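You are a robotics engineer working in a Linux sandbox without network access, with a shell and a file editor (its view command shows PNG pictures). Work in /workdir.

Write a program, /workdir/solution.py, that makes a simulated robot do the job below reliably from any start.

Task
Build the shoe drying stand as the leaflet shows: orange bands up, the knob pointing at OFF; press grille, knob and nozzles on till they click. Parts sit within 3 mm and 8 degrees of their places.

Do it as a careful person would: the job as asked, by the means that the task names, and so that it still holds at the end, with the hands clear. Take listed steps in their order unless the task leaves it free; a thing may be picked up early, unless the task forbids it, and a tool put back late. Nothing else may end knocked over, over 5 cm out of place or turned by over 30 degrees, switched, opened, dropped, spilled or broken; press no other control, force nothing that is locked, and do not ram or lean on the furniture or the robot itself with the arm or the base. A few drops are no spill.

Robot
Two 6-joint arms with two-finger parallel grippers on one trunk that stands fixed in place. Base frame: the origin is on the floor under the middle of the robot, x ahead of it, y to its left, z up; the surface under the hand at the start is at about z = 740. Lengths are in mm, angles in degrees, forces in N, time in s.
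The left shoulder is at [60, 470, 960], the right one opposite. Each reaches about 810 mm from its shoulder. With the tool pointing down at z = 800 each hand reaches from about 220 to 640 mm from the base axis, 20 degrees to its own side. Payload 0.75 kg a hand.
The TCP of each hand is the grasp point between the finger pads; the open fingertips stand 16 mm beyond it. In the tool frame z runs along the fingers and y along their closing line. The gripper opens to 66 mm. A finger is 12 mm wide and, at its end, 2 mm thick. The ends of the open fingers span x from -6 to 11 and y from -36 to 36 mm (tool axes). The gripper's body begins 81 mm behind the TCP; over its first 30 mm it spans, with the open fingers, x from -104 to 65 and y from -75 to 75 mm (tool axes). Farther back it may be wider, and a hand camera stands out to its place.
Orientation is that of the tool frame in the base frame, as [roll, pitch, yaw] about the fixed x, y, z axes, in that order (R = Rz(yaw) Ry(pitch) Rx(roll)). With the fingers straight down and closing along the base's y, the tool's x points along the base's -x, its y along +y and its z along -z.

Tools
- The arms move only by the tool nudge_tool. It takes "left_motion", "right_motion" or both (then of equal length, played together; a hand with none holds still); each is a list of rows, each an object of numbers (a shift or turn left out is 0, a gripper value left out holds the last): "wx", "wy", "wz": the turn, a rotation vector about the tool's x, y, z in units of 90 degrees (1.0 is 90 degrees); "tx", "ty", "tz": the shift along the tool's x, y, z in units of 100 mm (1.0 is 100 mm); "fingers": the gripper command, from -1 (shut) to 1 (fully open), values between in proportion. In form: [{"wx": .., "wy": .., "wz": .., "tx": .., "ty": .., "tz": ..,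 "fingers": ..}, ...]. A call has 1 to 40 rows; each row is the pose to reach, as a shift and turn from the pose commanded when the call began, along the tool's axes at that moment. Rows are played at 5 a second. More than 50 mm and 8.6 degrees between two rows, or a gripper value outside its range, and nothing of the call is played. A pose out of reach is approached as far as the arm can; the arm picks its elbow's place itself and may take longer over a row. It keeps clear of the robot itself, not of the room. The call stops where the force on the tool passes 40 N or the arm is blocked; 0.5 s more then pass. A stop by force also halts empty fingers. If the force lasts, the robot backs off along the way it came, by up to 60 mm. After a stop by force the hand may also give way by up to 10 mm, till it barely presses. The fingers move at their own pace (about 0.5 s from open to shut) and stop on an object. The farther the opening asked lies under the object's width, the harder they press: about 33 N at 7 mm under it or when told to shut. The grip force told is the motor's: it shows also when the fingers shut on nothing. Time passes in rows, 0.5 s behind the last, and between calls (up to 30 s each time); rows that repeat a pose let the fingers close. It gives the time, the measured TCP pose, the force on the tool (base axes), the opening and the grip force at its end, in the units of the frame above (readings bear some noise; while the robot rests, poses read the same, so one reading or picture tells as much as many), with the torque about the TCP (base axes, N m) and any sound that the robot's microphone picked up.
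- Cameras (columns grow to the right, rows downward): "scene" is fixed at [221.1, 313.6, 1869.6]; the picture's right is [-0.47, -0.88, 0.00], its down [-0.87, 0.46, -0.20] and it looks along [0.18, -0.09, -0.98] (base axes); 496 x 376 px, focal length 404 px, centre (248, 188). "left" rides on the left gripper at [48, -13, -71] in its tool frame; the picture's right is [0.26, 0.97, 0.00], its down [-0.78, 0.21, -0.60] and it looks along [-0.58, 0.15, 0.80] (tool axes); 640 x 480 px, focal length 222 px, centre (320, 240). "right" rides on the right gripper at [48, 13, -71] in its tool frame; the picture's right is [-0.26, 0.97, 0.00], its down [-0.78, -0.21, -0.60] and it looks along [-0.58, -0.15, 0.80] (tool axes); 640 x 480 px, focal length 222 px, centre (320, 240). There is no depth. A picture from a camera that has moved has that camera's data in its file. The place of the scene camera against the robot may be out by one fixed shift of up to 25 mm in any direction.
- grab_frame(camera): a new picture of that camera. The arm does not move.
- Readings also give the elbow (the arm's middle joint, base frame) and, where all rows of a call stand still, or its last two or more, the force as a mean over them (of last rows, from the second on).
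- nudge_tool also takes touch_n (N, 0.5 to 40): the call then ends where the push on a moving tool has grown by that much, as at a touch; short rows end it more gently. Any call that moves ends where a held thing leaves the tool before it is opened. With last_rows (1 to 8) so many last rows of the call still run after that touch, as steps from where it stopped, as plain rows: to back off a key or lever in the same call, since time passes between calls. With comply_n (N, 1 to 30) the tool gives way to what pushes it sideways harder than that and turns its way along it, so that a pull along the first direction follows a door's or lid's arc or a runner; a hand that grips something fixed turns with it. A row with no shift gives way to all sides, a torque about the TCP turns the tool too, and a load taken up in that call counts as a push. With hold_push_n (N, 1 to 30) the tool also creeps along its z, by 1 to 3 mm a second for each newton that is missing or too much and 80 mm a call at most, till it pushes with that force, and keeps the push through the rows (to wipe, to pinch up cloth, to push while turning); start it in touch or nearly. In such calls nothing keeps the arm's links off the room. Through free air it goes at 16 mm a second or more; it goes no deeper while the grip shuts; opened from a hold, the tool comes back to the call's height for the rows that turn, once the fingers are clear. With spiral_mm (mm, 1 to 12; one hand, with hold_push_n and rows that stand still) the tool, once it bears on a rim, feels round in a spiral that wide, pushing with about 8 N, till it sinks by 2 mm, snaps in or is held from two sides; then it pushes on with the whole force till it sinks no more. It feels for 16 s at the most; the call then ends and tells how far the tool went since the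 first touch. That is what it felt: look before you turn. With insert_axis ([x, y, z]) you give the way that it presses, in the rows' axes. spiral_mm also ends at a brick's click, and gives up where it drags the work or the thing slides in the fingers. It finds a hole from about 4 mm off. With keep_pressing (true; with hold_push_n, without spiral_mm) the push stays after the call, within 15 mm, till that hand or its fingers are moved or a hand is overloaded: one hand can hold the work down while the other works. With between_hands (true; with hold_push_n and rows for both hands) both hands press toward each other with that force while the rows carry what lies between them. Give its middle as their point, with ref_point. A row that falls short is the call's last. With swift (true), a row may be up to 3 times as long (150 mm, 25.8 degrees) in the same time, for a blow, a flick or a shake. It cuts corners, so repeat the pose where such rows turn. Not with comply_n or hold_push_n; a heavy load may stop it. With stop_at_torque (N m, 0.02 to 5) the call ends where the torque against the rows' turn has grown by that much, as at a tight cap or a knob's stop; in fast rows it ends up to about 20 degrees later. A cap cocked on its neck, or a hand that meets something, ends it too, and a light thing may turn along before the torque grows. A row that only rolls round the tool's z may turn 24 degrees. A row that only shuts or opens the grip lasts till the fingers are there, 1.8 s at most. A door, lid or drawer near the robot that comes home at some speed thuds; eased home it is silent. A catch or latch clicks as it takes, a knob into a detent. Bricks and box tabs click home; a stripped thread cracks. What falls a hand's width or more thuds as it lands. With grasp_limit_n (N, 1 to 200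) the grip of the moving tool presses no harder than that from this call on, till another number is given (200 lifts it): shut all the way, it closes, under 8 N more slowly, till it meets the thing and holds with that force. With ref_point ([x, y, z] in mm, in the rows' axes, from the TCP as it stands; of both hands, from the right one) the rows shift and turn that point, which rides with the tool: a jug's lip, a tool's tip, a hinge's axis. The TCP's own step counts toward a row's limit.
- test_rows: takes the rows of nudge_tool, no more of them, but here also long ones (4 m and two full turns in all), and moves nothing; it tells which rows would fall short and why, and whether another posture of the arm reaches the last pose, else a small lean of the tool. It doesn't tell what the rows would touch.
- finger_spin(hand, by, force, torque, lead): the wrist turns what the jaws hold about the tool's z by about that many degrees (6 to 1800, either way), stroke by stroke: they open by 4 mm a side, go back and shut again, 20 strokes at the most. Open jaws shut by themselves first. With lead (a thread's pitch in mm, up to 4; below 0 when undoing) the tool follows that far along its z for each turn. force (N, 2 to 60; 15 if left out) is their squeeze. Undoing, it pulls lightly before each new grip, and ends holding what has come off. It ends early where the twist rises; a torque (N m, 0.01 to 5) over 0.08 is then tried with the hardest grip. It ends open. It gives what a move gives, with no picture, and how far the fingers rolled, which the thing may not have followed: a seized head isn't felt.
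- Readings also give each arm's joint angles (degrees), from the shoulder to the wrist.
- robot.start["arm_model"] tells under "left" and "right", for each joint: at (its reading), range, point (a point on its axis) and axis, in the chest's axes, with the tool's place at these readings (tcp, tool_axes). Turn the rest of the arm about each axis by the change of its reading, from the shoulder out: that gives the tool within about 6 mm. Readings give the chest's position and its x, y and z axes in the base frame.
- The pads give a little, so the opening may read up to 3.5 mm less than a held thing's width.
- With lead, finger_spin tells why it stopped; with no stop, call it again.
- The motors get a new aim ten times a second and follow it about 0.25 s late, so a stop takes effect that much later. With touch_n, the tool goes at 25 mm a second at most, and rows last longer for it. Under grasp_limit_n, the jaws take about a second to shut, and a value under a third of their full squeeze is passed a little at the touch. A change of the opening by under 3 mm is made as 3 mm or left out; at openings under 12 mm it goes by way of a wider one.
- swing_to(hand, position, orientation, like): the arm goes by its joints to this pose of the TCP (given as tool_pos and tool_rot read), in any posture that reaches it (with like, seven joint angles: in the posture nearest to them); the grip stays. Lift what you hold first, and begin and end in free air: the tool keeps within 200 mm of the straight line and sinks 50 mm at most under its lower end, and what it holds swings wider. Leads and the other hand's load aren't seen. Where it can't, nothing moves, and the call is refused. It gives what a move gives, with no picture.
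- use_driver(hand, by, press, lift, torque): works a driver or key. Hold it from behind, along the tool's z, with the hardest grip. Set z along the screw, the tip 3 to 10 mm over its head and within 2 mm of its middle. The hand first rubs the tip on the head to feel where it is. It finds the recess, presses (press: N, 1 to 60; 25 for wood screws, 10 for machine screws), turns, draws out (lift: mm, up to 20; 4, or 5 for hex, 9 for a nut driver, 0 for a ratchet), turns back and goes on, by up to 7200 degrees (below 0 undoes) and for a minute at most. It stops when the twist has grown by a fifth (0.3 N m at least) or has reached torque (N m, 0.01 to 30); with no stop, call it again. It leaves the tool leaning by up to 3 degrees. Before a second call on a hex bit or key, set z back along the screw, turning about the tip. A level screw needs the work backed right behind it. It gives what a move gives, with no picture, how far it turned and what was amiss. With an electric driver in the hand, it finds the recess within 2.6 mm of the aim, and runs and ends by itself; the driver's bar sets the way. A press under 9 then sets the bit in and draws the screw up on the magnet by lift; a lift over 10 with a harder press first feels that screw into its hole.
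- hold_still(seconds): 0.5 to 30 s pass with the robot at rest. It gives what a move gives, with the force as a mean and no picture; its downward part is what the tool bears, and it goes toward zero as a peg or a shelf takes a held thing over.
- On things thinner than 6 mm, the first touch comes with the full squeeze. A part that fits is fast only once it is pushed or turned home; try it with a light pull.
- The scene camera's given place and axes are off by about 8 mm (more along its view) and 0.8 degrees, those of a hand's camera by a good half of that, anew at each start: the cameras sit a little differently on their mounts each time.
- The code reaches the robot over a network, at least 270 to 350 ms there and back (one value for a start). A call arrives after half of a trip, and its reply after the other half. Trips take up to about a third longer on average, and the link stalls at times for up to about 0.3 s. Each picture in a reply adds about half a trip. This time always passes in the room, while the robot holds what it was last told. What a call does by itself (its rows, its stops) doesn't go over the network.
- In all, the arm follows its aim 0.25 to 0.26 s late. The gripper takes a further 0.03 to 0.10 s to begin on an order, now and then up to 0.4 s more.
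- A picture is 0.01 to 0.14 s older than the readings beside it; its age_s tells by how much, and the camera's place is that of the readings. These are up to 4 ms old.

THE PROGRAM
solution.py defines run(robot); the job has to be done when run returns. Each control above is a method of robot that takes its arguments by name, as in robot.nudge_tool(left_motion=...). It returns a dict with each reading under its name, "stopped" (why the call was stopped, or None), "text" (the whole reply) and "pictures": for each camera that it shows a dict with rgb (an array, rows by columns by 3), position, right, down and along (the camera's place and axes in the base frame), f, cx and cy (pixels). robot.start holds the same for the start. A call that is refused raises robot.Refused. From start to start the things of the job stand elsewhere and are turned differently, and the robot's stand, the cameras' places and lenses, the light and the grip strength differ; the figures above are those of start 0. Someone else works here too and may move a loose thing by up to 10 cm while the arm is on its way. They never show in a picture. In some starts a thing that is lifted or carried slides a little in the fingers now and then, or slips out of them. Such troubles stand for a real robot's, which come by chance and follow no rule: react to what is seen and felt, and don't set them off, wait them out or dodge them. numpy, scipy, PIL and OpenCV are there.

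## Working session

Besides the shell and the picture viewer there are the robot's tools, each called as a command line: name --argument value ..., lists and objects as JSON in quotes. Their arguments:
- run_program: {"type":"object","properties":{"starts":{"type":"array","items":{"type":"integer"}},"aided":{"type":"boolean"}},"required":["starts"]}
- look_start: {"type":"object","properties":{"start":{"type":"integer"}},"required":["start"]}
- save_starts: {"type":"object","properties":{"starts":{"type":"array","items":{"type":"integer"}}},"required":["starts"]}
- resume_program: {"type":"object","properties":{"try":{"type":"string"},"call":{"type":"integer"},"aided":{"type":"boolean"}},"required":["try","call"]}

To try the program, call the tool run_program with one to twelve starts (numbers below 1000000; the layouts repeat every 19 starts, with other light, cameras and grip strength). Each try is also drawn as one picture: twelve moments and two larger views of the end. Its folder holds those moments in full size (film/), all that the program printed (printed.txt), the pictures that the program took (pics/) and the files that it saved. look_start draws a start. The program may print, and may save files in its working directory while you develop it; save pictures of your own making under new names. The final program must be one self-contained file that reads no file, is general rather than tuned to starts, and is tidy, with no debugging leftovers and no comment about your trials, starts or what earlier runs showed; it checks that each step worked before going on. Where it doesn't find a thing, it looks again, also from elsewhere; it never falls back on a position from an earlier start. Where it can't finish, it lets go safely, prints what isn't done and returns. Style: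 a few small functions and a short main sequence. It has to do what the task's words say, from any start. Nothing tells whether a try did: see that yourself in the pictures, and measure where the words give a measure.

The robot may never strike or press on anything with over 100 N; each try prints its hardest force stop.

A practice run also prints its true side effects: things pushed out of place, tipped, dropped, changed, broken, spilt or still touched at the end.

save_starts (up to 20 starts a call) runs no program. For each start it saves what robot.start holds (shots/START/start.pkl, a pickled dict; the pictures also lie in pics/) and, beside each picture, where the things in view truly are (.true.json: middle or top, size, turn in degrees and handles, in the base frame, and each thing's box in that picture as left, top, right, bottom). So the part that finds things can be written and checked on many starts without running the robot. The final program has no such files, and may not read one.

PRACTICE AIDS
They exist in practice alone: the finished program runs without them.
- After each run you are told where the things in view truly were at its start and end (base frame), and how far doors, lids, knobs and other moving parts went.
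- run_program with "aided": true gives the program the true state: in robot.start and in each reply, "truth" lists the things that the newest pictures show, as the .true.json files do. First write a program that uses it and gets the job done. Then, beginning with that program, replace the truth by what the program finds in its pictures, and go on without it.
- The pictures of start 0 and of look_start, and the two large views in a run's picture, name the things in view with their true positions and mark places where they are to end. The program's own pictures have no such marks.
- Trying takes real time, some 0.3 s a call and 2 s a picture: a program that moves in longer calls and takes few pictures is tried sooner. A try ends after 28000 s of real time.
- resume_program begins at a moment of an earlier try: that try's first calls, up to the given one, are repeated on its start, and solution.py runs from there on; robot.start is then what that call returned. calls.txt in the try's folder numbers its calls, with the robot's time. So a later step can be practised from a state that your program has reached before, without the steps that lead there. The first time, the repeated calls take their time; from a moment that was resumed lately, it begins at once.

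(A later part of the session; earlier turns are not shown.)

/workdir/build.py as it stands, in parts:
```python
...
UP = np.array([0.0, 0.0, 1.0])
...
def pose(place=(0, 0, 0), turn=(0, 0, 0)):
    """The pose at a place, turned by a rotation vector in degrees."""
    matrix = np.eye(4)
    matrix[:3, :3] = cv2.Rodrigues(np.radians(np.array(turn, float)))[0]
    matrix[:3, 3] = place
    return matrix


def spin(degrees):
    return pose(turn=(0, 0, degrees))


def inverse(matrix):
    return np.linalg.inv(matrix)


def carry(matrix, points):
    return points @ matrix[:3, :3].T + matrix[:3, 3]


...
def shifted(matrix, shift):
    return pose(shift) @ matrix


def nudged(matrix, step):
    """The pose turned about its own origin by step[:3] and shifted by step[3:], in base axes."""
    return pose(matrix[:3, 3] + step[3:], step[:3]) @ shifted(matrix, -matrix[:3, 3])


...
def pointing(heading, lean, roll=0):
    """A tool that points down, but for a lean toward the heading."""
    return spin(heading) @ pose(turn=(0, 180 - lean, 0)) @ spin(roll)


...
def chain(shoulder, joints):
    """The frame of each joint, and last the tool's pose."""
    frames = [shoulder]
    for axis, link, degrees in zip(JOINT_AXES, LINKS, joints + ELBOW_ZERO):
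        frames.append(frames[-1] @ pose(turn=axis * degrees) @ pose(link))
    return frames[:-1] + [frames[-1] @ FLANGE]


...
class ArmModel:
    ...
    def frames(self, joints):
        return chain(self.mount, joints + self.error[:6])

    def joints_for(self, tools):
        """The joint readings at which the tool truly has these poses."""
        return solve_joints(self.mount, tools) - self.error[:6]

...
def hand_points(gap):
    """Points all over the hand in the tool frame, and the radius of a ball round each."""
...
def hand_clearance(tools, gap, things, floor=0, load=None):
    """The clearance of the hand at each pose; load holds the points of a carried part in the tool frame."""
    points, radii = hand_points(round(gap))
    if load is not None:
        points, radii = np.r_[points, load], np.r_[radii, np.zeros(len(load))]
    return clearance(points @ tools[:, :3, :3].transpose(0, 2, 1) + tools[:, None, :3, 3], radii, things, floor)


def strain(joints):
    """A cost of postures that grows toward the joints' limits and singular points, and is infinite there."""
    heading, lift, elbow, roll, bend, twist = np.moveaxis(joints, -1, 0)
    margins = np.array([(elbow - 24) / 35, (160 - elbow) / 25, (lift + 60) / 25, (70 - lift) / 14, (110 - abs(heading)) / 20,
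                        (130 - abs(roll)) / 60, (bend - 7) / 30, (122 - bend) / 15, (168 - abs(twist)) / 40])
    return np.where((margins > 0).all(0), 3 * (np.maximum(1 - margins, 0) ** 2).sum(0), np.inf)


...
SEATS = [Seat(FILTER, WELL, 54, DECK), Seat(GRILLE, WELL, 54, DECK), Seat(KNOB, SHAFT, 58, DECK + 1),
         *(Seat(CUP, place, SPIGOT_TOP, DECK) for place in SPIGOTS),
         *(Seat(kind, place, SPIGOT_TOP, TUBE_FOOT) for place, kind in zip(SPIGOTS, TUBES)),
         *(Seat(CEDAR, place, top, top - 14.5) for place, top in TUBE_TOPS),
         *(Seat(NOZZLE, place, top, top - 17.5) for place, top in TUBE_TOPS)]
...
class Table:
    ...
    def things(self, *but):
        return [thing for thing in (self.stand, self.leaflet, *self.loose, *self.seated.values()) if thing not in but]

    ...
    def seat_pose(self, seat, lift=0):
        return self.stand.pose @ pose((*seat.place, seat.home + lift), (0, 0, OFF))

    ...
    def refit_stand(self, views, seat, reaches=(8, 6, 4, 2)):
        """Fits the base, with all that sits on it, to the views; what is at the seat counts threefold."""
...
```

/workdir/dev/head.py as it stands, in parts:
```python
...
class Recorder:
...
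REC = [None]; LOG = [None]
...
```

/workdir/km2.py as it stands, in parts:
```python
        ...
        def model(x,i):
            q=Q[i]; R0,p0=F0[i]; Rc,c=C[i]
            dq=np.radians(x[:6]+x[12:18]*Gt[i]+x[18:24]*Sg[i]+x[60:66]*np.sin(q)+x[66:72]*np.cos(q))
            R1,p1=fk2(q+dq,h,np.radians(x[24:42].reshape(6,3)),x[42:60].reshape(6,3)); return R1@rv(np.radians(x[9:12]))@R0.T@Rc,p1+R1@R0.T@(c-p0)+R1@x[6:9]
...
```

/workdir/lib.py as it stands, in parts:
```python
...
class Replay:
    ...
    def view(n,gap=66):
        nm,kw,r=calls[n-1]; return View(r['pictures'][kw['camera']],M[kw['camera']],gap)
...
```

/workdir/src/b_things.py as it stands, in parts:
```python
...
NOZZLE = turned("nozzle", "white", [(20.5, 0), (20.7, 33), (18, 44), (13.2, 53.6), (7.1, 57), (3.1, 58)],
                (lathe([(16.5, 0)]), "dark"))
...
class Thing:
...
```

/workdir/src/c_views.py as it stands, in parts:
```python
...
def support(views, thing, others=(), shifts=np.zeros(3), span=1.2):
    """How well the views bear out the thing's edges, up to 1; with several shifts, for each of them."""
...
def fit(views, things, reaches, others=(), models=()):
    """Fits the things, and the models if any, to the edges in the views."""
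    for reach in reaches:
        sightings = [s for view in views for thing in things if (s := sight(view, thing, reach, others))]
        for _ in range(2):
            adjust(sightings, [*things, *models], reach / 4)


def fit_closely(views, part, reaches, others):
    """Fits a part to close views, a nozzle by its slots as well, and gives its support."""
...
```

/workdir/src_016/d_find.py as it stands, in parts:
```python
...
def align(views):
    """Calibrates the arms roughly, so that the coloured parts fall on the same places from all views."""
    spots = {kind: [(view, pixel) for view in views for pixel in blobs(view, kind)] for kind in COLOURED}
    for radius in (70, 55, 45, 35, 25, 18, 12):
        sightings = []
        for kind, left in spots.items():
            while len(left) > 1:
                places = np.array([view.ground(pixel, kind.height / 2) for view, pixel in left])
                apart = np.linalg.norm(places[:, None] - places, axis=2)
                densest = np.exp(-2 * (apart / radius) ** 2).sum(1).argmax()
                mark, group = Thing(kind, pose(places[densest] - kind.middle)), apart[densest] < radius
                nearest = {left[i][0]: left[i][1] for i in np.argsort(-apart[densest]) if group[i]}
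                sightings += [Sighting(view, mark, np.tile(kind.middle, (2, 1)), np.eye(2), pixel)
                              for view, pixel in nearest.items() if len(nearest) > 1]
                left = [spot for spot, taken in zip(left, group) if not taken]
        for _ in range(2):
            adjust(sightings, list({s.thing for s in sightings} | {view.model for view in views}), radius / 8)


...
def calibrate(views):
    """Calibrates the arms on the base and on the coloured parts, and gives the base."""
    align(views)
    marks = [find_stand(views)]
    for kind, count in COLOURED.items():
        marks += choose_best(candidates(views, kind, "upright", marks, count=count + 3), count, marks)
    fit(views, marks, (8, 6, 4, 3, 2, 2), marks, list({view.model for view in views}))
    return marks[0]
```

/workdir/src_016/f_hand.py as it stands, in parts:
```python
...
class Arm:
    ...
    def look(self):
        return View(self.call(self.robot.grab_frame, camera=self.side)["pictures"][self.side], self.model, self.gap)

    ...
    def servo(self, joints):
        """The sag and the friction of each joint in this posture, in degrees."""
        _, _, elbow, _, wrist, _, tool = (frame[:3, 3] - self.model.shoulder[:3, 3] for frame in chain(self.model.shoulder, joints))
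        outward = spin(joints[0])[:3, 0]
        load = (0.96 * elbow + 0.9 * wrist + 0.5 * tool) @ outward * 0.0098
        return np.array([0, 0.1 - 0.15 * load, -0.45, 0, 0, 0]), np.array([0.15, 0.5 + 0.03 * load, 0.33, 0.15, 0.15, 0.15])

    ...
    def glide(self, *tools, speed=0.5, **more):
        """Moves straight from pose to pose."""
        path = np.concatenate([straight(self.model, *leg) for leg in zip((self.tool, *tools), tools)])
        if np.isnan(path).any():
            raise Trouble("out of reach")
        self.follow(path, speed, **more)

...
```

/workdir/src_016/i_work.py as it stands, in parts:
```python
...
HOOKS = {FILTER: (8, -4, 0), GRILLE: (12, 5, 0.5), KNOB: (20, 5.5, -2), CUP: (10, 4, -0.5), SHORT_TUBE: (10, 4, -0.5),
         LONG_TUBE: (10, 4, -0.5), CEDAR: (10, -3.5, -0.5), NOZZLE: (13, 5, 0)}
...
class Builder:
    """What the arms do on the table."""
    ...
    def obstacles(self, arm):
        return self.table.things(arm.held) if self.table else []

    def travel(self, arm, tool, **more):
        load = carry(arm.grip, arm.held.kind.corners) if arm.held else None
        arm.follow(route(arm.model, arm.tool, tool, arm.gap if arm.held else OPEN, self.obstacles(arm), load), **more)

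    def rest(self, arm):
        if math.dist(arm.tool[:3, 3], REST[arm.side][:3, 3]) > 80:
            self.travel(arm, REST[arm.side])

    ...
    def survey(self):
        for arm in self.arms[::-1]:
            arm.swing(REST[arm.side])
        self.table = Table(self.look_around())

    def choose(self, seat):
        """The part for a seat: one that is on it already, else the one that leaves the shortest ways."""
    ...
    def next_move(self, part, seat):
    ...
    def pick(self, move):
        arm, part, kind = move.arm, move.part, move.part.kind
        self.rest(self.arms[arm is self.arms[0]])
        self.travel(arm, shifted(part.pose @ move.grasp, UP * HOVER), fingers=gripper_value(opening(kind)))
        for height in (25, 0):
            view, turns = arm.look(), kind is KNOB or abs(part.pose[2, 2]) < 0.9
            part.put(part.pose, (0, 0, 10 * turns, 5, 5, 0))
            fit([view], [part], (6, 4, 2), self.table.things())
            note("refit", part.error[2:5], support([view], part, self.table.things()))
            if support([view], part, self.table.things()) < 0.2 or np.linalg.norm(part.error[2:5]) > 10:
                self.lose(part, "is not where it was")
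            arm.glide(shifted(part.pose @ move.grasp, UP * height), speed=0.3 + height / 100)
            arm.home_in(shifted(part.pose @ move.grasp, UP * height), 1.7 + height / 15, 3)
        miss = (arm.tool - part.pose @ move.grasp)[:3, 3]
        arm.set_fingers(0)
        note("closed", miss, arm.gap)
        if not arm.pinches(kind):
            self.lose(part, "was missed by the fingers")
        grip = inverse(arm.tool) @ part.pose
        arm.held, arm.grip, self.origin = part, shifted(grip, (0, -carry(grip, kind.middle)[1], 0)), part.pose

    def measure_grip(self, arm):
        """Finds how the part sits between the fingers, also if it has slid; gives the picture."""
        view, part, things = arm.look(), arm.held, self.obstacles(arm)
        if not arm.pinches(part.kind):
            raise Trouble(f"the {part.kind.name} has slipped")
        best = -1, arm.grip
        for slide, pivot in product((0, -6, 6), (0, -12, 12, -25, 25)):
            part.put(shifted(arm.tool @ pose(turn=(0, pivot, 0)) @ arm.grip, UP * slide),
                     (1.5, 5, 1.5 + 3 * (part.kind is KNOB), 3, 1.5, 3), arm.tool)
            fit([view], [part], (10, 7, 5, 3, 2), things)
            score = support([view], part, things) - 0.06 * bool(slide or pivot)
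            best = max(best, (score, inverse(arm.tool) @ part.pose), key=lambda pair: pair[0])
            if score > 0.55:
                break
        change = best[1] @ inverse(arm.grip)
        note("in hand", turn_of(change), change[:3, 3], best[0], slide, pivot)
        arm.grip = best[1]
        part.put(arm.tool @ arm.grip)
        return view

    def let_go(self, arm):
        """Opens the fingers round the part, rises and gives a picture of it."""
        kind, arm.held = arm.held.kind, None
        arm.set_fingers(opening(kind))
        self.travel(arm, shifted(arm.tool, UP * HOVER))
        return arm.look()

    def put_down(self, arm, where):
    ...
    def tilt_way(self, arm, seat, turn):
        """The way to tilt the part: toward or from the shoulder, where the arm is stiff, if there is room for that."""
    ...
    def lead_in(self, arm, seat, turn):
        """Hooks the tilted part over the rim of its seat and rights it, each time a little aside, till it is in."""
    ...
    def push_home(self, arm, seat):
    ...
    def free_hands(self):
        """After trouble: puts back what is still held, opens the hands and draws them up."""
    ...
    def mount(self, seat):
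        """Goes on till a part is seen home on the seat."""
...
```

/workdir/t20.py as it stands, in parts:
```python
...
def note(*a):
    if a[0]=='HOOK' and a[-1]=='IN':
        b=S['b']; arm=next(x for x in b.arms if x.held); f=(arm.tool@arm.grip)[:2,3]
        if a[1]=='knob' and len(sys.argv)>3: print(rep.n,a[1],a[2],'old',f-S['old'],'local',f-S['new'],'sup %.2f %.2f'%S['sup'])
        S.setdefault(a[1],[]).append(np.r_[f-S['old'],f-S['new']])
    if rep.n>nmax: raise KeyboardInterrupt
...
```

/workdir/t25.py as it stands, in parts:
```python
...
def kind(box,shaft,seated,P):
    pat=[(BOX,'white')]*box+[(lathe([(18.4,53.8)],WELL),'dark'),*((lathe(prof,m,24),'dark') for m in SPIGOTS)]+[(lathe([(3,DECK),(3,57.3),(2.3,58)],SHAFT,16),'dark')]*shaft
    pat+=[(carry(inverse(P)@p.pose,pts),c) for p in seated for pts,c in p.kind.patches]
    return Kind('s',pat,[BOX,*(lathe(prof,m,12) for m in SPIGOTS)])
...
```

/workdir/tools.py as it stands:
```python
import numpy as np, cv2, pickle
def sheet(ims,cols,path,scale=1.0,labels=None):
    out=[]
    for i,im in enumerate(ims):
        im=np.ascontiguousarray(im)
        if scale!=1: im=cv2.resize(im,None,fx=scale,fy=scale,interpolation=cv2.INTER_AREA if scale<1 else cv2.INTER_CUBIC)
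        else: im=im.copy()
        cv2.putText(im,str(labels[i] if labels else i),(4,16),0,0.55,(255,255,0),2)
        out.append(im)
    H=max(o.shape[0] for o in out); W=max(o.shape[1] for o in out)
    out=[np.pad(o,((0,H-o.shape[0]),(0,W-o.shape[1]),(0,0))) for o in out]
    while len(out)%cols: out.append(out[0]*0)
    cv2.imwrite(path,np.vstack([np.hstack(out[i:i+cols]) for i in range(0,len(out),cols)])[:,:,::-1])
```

View /tmp/a.png

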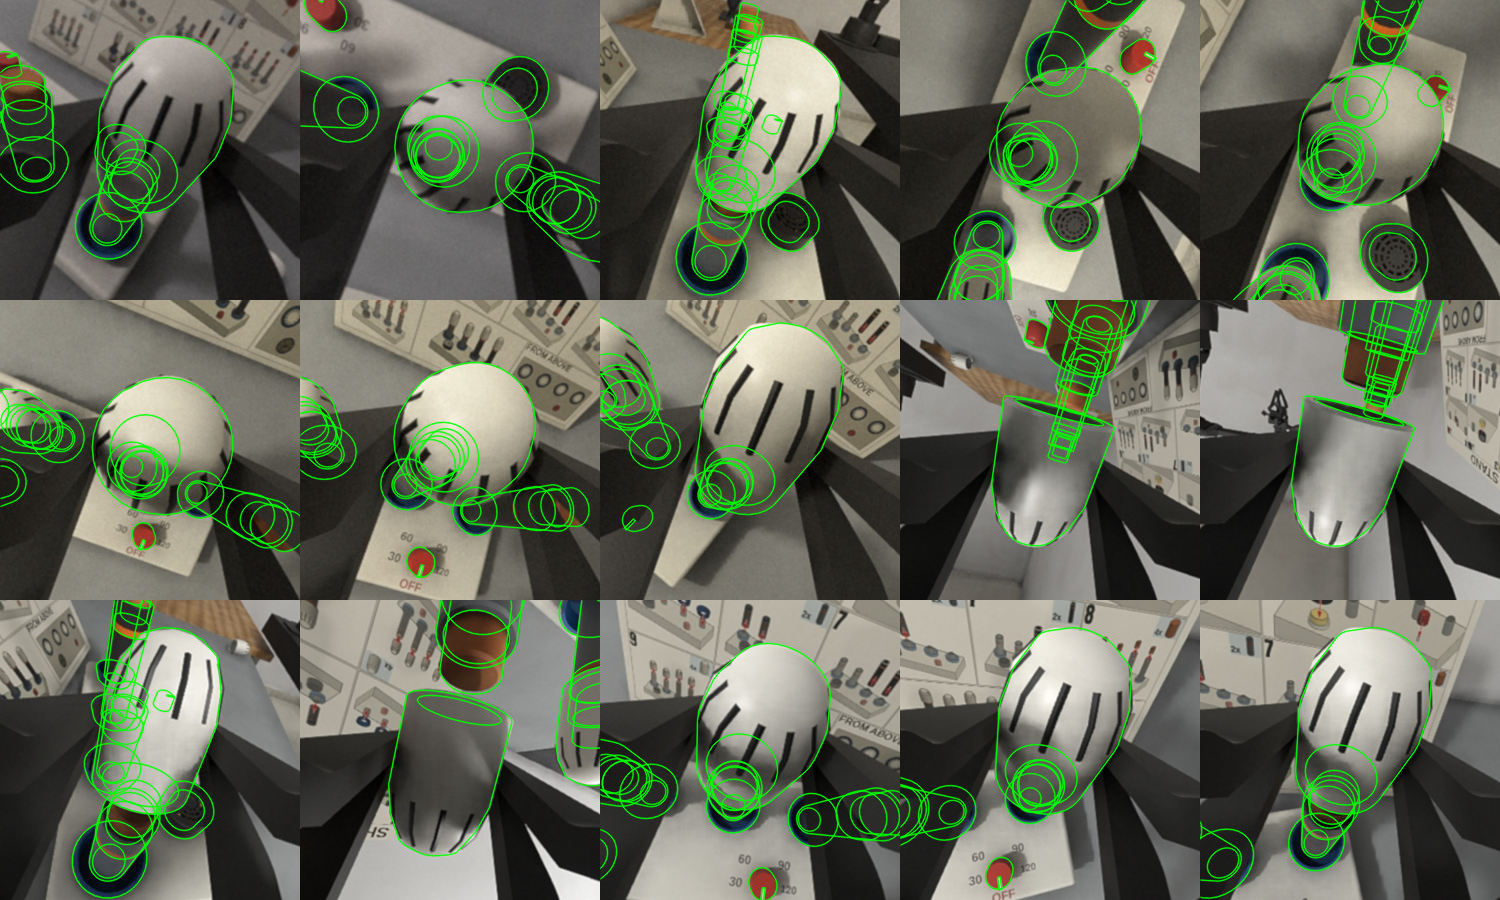

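```bash
cd /workdir && cat > t36.py <<'EOF'
from lib import *
O=[o for f in glob.glob('/tmp/servo_016*.pkl') for o in pickle.load(open(f,'rb')) if not(o['run'].endswith('21') and o['n']>150)]
import collections
G=collections.defaultdict(list)
for o in O: G[o['who'],round(o['speed'],2)].append(o)
for k,L in G.items():
    e=np.array([o['err'] for o in L]); j=np.array([o['got']-o['goal'] for o in L])
    print(k,len(L),'err med',np.median(e,0).round(1),'mad',(1.48*np.median(abs(e-np.median(e,0)),0)).round(1),'joints',np.median(j,0).round(2),(1.48*np.median(abs(j-np.median(j,0)),0)).round(2))
F=[o for o in O if o['who'] in('glide:pick','travel:pick','travel:lead_in','travel:let_go') or (o['who'],o['speed'])==('glide:lead_in',.3)]
for J in range(6):
    for sg in(-1,1):
        L=[o for o in F if o['slack'][J]==sg and abs(o['goal']-o['before'])[J]>1]; y=np.array([(o['cmd']-o['got'])[J] for o in L]); 
        load=np.array([(0.1-o['sag'][0][1])/.15 for o in L]); fore=np.array([np.cos(np.radians(o['goal'][1]+o['goal'][2]-90)) for o in L])
        pitch=np.array([np.hypot(*chain(np.eye(4),o['goal'])[-1][:2,2]) for o in L]); out=np.array([chain(np.eye(4),o['goal'])[-1][:3,2]@spin(o['goal'][0])[:3,0] for o in L])
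        A=np.c_[np.ones(len(L)),load-6,fore-.9,out-.5,[o['held'] for o in L],[o['speed']<.9 for o in L],[o['side']=='left' for o in L]]; w=np.ones(len(L))
        for _ in range(10): x=np.linalg.lstsq(A*w[:,None],y*w,rcond=None)[0]; w=1/np.sqrt(1+((A@x-y)/.15)**2)
        used=np.array([o['sag'][0][J]+sg*o['sag'][1][J] for o in L])
        print(J,sg,len(L),x.round(3),'res %.2f'%(1.48*np.median(abs(A@x-y))),'now bias %.2f res %.2f'%(np.median(y-used),1.48*np.median(abs(y-used-np.median(y-used)))),'by run',[round(float(np.median([r for r,o in zip(y-used,L) if o['run'].endswith(k)])),2) for k in('21','24','25','27')])
EOF
python t36.py | cut -c1-220
```

```text
('travel:look_around', 1.0) 160 err med [-0.  -0.2  0.5] mad [0.9 0.9 1.3] joints [-0.02 -0.09 -0.   -0.02  0.03 -0.01] [0.1  0.15 0.29 0.16 0.2  0.19]
('travel:rest', 1.0) 46 err med [ 0.2 -0.2  0.7] mad [0.7 0.7 0.9] joints [-0.05 -0.07 -0.07 -0.   -0.    0.06] [0.19 0.12 0.19 0.14 0.18 0.22]
('travel:pick', 1.0) 86 err med [0.  0.1 1.9] mad [1.1 1.5 1.3] joints [-0.02 -0.17 -0.09  0.    0.11 -0.07] [0.18 0.22 0.27 0.22 0.32 0.32]
('glide:pick', 0.55) 82 err med [ 0.4 -0.2  1.8] mad [0.8 1.2 1.4] joints [-0.02 -0.18 -0.15  0.01  0.13 -0.12] [0.11 0.26 0.28 0.2  0.24 0.26]
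('glide:pick', 0.3) 81 err med [ 0.5 -0.2  1.7] mad [0.9 0.9 1.3] joints [-0.03 -0.16 -0.09  0.01  0.1  -0.04] [0.08 0.26 0.3  0.19 0.23 0.31]
('travel:lead_in', 1.0) 107 err med [-0.3  0.4  0.5] mad [1.1 1.1 1.6] joints [ 0.01 -0.1  -0.04  0.09  0.04 -0.01] [0.11 0.25 0.34 0.33 0.22 0.28]
('glide:lead_in', 0.3) 107 err med [ 0.2 -0.   1.5] mad [0.9 0.9 1.5] joints [ 0.01 -0.17 -0.11  0.02  0.1   0.1 ] [0.13 0.19 0.31 0.3  0.28 0.37]
('glide:lead_in', 0.1) 107 err med [-0. -0.  1.] mad [1.6 1.3 2. ] joints [ 0.01 -0.22  0.01  0.06  0.1   0.  ] [0.14 0.37 0.37 0.29 0.3  0.31]
('glide:lead_in', 0.2) 107 err med [ 0.2 -0.2  2.7] mad [1.2 0.9 3.7] joints [ 0.01 -0.38 -0.   -0.04  0.02  0.06] [0.12 0.34 0.38 0.3  0.31 0.29]
('glide:push_home', 0.2) 69 err med [ 0.2 -0.1  1.7] mad [0.4 0.2 1.8] joints [-0.   -0.2  -0.04  0.    0.08  0.01] [0.05 0.17 0.22 0.16 0.26 0.23]
('travel:let_go', 1.0) 81 err med [-0.3  0.1 -1. ] mad [0.9 0.7 1. ] joints [-0.    0.01  0.14  0.01 -0.03  0.09] [0.04 0.19 0.34 0.21 0.26 0.2 ]
('glide:lead_in', 0.4) 45 err med [-0.5 -0.  -1.8] mad [1.  0.6 0.9] joints [-0.01  0.07  0.05  0.05 -0.08  0.14] [0.05 0.21 0.31 0.44 0.17 0.32]
('glide:free_hands', 0.5) 11 err med [-0.1 -0.1 -0.1] mad [0.1 0.6 0.5] joints [-0.   -0.02  0.05 -0.   -0.06  0.  ] [0.04 0.14 0.11 0.12 0.09 0.03]
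('travel:put_down', 1.0) 12 err med [-0.  -0.   0.8] mad [0.8 0.9 0.5] joints [ 0.04 -0.15  0.03  0.02  0.07 -0.19] [0.11 0.14 0.4  0.07 0.33 0.15]
('glide:put_down', 0.25) 12 err med [0.4 0.2 1.8] mad [0.8 0.5 0.6] joints [ 0.03 -0.15 -0.03 -0.06 -0.05 -0.03] [0.04 0.19 0.28 0.22 0.32 0.19]
0 -1 56 [-0.18  0.02 -0.3  -0.03 -0.13 -0.03  0.1 ] res 0.10 now bias 0.00 res 0.14 by run [-0.01, 0.09, -0.09, 0.02]
0 1 83 [ 0.07 -0.02 -0.18  0.1   0.03  0.04  0.12] res 0.15 now bias -0.04 res 0.15 by run [4.58, -0.05, -0.08, 0.06]
1 -1 124 [-1.36 -0.21 -0.17 -0.15 -0.02 -2.49 -0.12] res 0.16 now bias -0.01 res 0.18 by run [-0.16, -0.01, 0.08, -0.09]
1 1 390 [-0.26 -0.06  0.01 -0.08  0.04 -0.01  0.14] res 0.19 now bias 0.18 res 0.22 by run [0.19, 0.12, 0.18, 0.21]
2 -1 124 [-1.06  0.05 -1.15  0.   -0.04 -0.13  0.14] res 0.39 now bias -0.10 res 0.39 by run [-0.45, 0.0, -0.16, 0.02]
2 1 280 [-0.06 -0.   -0.01 -0.04 -0.    0.09  0.02] res 0.28 now bias 0.12 res 0.31 by run [0.12, 0.18, -0.03, 0.18]
3 -1 152 [ 0.15 -0.06  1.15  0.33 -0.2  -0.17  0.01] res 0.35 now bias -0.16 res 0.44 by run [-0.01, -0.06, -0.17, -0.24]
3 1 147 [ 0.38 -0.04  0.08  0.31 -0.01  0.16 -0.03] res 0.30 now bias 0.12 res 0.36 by run [-0.2, 0.17, 0.1, 0.01]
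4 -1 395 [-0.43  0.03 -0.42 -0.2   0.07 -0.07  0.04] res 0.25 now bias -0.12 res 0.26 by run [-0.07, -0.11, -0.06, -0.17]
4 1 110 [ 0.23 -0.   -0.14 -0.26 -0.07  0.43 -0.17] res 0.24 now bias 0.03 res 0.26 by run [0.2, -0.0, 0.15, -0.16]
5 -1 173 [-0.41  0.09 -1.59  0.1  -0.09 -0.31  0.11] res 0.35 now bias -0.10 res 0.39 by run [-0.44, -0.22, -0.1, 0.01]
5 1 200 [ 0.09  0.05 -0.83  0.18 -0.09  0.05  0.15] res 0.38 now bias 0.10 res 0.38 by run [0.17, 0.08, 0.02, 0.27]
```

```bash
cd /workdir && cat >> t36.py <<'EOF'
print('-----')
for a,b in ((('travel:pick',1.0),('glide:pick',.55)),(('glide:pick',.55),('glide:pick',.3)),(('travel:lead_in',1.0),('glide:lead_in',.3)),(('glide:lead_in',.3),('glide:lead_in',.1))):
    P=[(p,q) for p,q in zip(O,O[1:]) if (p['who'],round(p['speed'],2))==a and (q['who'],round(q['speed'],2))==b and (b[1]!=.1 or q['err'][2]<3)]
    x=np.array([np.r_[p['got']-p['goal'],p['err']] for p,q in P]); y=np.array([np.r_[q['got']-q['goal'],q['err']] for p,q in P]); ok=(abs(x[:,6:]).max(1)<5)&(abs(y[:,6:]).max(1)<5)
    print(a,b,ok.sum(),np.array([np.corrcoef(x[ok,i],y[ok,i])[0,1] for i in range(9)]).round(2))
EOF
python t36.py | sed -n '/-----/,$p' | cut -c1-220
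```

```text
-----
('travel:pick', 1.0) ('glide:pick', 0.55) 79 [0.38 0.54 0.42 0.57 0.47 1.   0.49 0.5  0.43]
('glide:pick', 0.55) ('glide:pick', 0.3) 79 [0.37 0.65 0.47 0.74 0.49 1.   0.37 0.53 0.58]
('travel:lead_in', 1.0) ('glide:lead_in', 0.3) 102 [0.88 0.72 0.72 0.61 0.88 0.99 0.38 0.57 0.14]
('glide:lead_in', 0.3) ('glide:lead_in', 0.1) 75 [0.85 0.7  0.71 0.73 0.89 0.99 0.15 0.22 0.22]
```

```bash
cd /workdir && python - <<'EOF'
p='src/f_hand.py'; s=open(p).read()
s=s.replace("return np.array([0, 0.1 - 0.15 * load, -0.45, 0, 0, 0]), np.array([0.15, 0.5 + 0.03 * load, 0.33, 0.15, 0.15, 0.15])",
"return np.array([0, 0.18 - 0.15 * load, -0.44, 0, -0.04, 0]), np.array([0.15, 0.58 + 0.03 * load, 0.42, 0.26, 0.22, 0.24])")
open(p,'w').write(s)
p='src/i_work.py'; s=open(p).read()
s=s.replace('''            fit([view], [part], (6, 4, 2), self.table.things())
            note("refit", part.error[2:5], support([view], part, self.table.things()))
            if support([view], part, self.table.things()) < 0.2 or np.linalg.norm(part.error[2:5]) > 10:
''','''            score = fit_closely([view], part, (6, 4, 2), self.table.things())
            note("refit", part.error[2:5], score)
            if score < 0.2 or np.linalg.norm(part.error[2:5]) > 10:
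''')
s=s.replace('''            fit([view], [part], (10, 7, 5, 3, 2), things)
            score = support([view], part, things) - 0.06 * bool(slide or pivot)
''','''            score = fit_closely([view], part, (10, 7, 5, 3, 2), things) - 0.06 * bool(slide or pivot)
''').replace("if score > 0.55:","if score > (0.75 if part.kind is NOZZLE else 0.55):")
open(p,'w').write(s)
p='src/d_find.py'; s=open(p).read()
s=s.replace("list({s.thing for s in sightings} | {view.model for view in views})","list(dict.fromkeys([s.thing for s in sightings] + [view.model for view in views]))")
s=s.replace("list({view.model for view in views})","list(dict.fromkeys(view.model for view in views))")
open(p,'w').write(s)
EOF
cat > dev/e7.py <<'EOF'
def body_points(arm, tool, gap=66):
    fr = arm.model.frames(arm.model.joints_for(tool))
    return np.r_[carry(tool, hand_points(gap)[0]), np.linspace(fr[2][:3, 3], fr[4][:3, 3], 8)]
def observer(b, arm, seat, way, work):
    other = b.arms[arm is b.arms[0]]; top = b.table.seat_pose(seat, seat.mouth - seat.home)[:3, 3]; C = []; T = []
    for az, el, dist, roll in product(range(0, 360, 15), (0, 12, 25), (170, 220, 280), range(0, 360, 30)):
        cam = pointing(az + 180, 90 - el, roll); eye = top - dist * cam[:3, 2]
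        T.append(shifted(cam @ pose(turn=(-22, 0, 0)), eye) @ inverse(other.model.lens)); C.append(4 * abs(cam[:3, 2] @ way) + dist / 60 + el / 15)
    T = np.array(T); C = np.array(C) + strain(other.model.joints_for(T)); W = body_points(arm, work)
    for i in np.argsort(C)[:400]:
        if np.isfinite(C[i]) and hand_clearance(T[i][None], 66, b.obstacles(arm))[0] > 25 and np.linalg.norm(body_points(other, T[i])[:, None] - W, axis=2).min() > 70:
            return other, T[i]
    return other, None
VAR = {'A': (13, 5, 0, -3, -.5), 'B': (9, 2.5, -.7, -3, -.5), 'C': (13, 4, 0, -7.5, -4), 'D': (18, 3, 0.5, -7.5, -4)}
def run(robot):
    REC[0] = Recorder(robot); b = Builder(REC[0]); b.survey(); table = b.table; shots = []
    order = [0, 1, 2, 3] if table.seat_pose(SEATS[3])[1, 3] < table.seat_pose(SEATS[6])[1, 3] else [3, 2, 1, 0]
    use = [order[0], order[2]]
    for k in (3, 7, 11):
        for i in use: b.mount(SEATS[k + i])
    for i in use:
        seat = SEATS[15 + i]
        try:
            part = b.choose(seat)
            while True:
                move = b.next_move(part, seat); b.pick(move)
                if move.final: break
                b.put_down(move.arm, move.goal)
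            arm = move.arm; turn = inverse(table.seat_pose(seat, 8)) @ move.goal
            HOOKS[NOZZLE] = (18, 4, 0); way = b.tilt_way(arm, seat, turn); across = np.cross(UP, way)
            def at(tilt, off, z, e): return nudged(table.seat_pose(seat, seat.mouth - seat.home + z) @ turn, np.r_[tilt * across, off * way + e * across]) @ inverse(arm.grip)
            def foot():
                d = (arm.tool @ arm.grip - table.seat_pose(seat, seat.mouth - seat.home))[:3, 3]
                return np.array([d @ way, d @ across, d[2]]).round(1)
            b.travel(arm, at(13, 0, 40, 0)); other, spot = observer(b, arm, seat, way, arm.tool)
            note('observer', spot is not None and spot[:3, 3])
            if spot is not None: b.travel(other, spot)
            def shot(tag):
                if spot is not None and abs(e) != 1.5:
                    other.look(); shots.append((REC[0].n, tag, i, other.side, arm.tool @ arm.grip, table.stand.pose, [(p.kind.name, p.pose) for p in table.seated.values()]))
            for e in (0, 3, -3, 1.5, -1.5, 0):
                for name, (tilt, start, dip, sweep, hold) in VAR.items():
                    arm.glide(at(tilt, start * .5, 26, e), speed=.4)
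                    table.refit_stand([b.measure_grip(arm)], seat)
                    arm.glide(at(tilt, start * .5, 20, e), at(tilt, start * .5, 12, e), at(tilt, start, 7, e), speed=.25); fa = foot()
                    arm.glide(at(tilt, start, dip + .5, e), speed=.1); fb = foot(); shot(name + str(e) + 'b')
                    arm.glide(at(tilt, sweep, dip, e), speed=.1); fc = foot(); shot(name + str(e) + 'c')
                    arm.glide(at(.7 * tilt, (sweep + hold) / 2, dip - 2.8, e), at(0, hold, -7, e), speed=.2); fd = foot(); shot(name + str(e) + 'd')
                    note('EXP', i, name, e, fa, fb, fc, fd, 'IN' if fd[2] < -3.2 else 'FAIL')
                    arm.glide(at(0, 0, max(fd[2], -3) + 6, 0), at(0, 0, 22, 0), speed=.3)
            b.rest(other); b.lead_in(arm, seat, turn); b.push_home(arm, seat); b.let_go(arm); table.loose.remove(part); table.seated[seat] = Thing(NOZZLE, table.seat_pose(seat))
        except Trouble as t:
            note('TROUBLE', t); b.free_hands()
            for a in b.arms: b.rest(a)
        pickle.dump(dict(shots=shots, cal={a.side: a.model.error for a in b.arms}), open('shots.pkl', 'wb'))
EOF
bash mk.sh dev/e7.py
```

```text
(no output)
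```

run_program --starts '[25,24]'

```text
start 25: the program ran to its end; ended at 1332 s after 628 calls; force stops 0; side effects: none; picture: runs/018_start25/film.png
truly, at the start (base frame, mm): drying stand base middle [484.0, 319.0, 778.0], turned -88.0 degrees; drip cup middle [338.0, 707.0, 747.0], turned -114.0 degrees; short air tube middle [624.0, -15.0, 782.0], turned 80.0 degrees; cedar insert middle [339.0, 826.0, 755.0], turned 20.0 degrees; drip cup middle [328.0, 53.0, 747.0], turned 126.0 degrees; short air tube middle [712.0, 519.0, 782.0], turned -66.0 degrees; cedar insert middle [525.0, 755.0, 755.0], turned -99.0 degrees; drip cup middle [300.0, 611.0, 747.0], turned 54.0 degrees; long air tube middle [302.0, 181.0, 805.0], turned -49.0 degrees; cedar insert middle [308.0, 284.0, 755.0], turned 79.0 degrees; drip cup middle [331.0, -118.0, 747.0], turned -42.0 degrees; long air tube middle [793.0, 564.0, 805.0], turned -170.0 degrees; cedar insert middle [647.0, 123.0, 755.0], turned 153.0 degrees; air filter middle [620.0, 328.0, 749.0], turned -151.0 degrees; air nozzle middle [544.0, 546.0, 761.0], turned 111.0 degrees; air nozzle middle [514.0, 651.0, 761.0], turned -137.0 degrees
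truly, at the end (base frame, mm): drying stand base middle [484.0, 319.0, 778.0], turned -88.0 degrees; drip cup middle [519.0, 188.0, 793.0], turned 57.0 degrees; short air tube middle [624.0, -15.0, 782.0], turned 80.0 degrees; drip cup middle [328.0, 53.0, 747.0], turned 126.0 degrees; short air tube middle [515.0, 364.0, 832.0], turned 45.0 degrees; drip cup middle [515.0, 364.0, 793.0], turned -101.0 degrees; long air tube middle [302.0, 181.0, 805.0], turned -49.0 degrees; cedar insert middle [308.0, 284.0, 755.0], turned 79.0 degrees; drip cup middle [331.0, -118.0, 747.0], turned -42.0 degrees; long air tube middle [519.0, 188.0, 855.0], turned -123.0 degrees; cedar insert middle [647.0, 123.0, 755.0], turned 153.0 degrees; air filter middle [620.0, 328.0, 749.0], turned -151.0 degrees; air nozzle middle [515.0, 364.0, 886.0], turned -99.0 degrees; air nozzle middle [519.0, 188.0, 931.0], turned 71.0 degrees; air nozzle middle [434.0, -90.0, 761.0], turned -168.0 degrees; air nozzle middle [531.0, 37.0, 761.0], turned -130.0 degrees

start 24: the program ran to its end; ended at 1460 s after 665 calls; force stops 0; side effects: none; picture: runs/018_start24/film.png
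truly, at the start (base frame, mm): drying stand base middle [447.0, 240.0, 778.0], turned 87.0 degrees; drip cup middle [541.0, 509.0, 747.0], turned -165.0 degrees; short air tube middle [597.0, -45.0, 782.0], turned 57.0 degrees; cedar insert middle [564.0, 313.0, 755.0], turned 123.0 degrees; drip cup middle [320.0, -51.0, 747.0], turned -145.0 degrees; short air tube middle [566.0, 259.0, 782.0], turned -131.0 degrees; cedar insert middle [292.0, 454.0, 755.0], turned 26.0 degrees; drip cup middle [449.0, 733.0, 747.0], turned -129.0 degrees; long air tube middle [569.0, -214.0, 805.0], turned -10.0 degrees; cedar insert middle [278.0, 31.0, 755.0], turned 78.0 degrees; drip cup middle [316.0, -167.0, 747.0], turned 177.0 degrees; long air tube middle [322.0, 307.0, 805.0], turned -103.0 degrees; cedar insert middle [354.0, -249.0, 755.0], turned -32.0 degrees; air filter middle [342.0, 29.0, 749.0], turned -77.0 degrees; air nozzle middle [489.0, 645.0, 761.0], turned 159.0 degrees; air nozzle middle [420.0, 498.0, 761.0], turned -59.0 degrees
truly, at the end (base frame, mm): drying stand base middle [447.0, 240.0, 778.0], turned 87.0 degrees; drip cup middle [541.0, 509.0, 747.0], turned -165.0 degrees; short air tube middle [409.0, 110.0, 832.0], turned 83.0 degrees; cedar insert middle [564.0, 313.0, 755.0], turned 123.0 degrees; drip cup middle [418.0, 285.0, 793.0], turned -127.0 degrees; short air tube middle [566.0, 259.0, 782.0], turned -131.0 degrees; drip cup middle [449.0, 733.0, 747.0], turned -129.0 degrees; drip cup middle [409.0, 109.0, 793.0], turned -37.0 degrees; long air tube middle [322.0, 307.0, 805.0], turned -103.0 degrees; air filter middle [342.0, 29.0, 749.0], turned -77.0 degrees; air nozzle middle [489.0, 645.0, 761.0], turned 159.0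 degrees; air nozzle middle [420.0, 498.0, 761.0], turned -59.0 degrees; air nozzle middle [409.0, 109.0, 886.0], turned 55.0 degrees; air nozzle middle [418.0, 285.0, 931.0], turned -150.0 degrees; filter grille middle [290.0, 139.0, 752.0], turned -83.0 degrees; timer knob middle [318.0, 216.0, 749.0], turned 126.0 degrees
```

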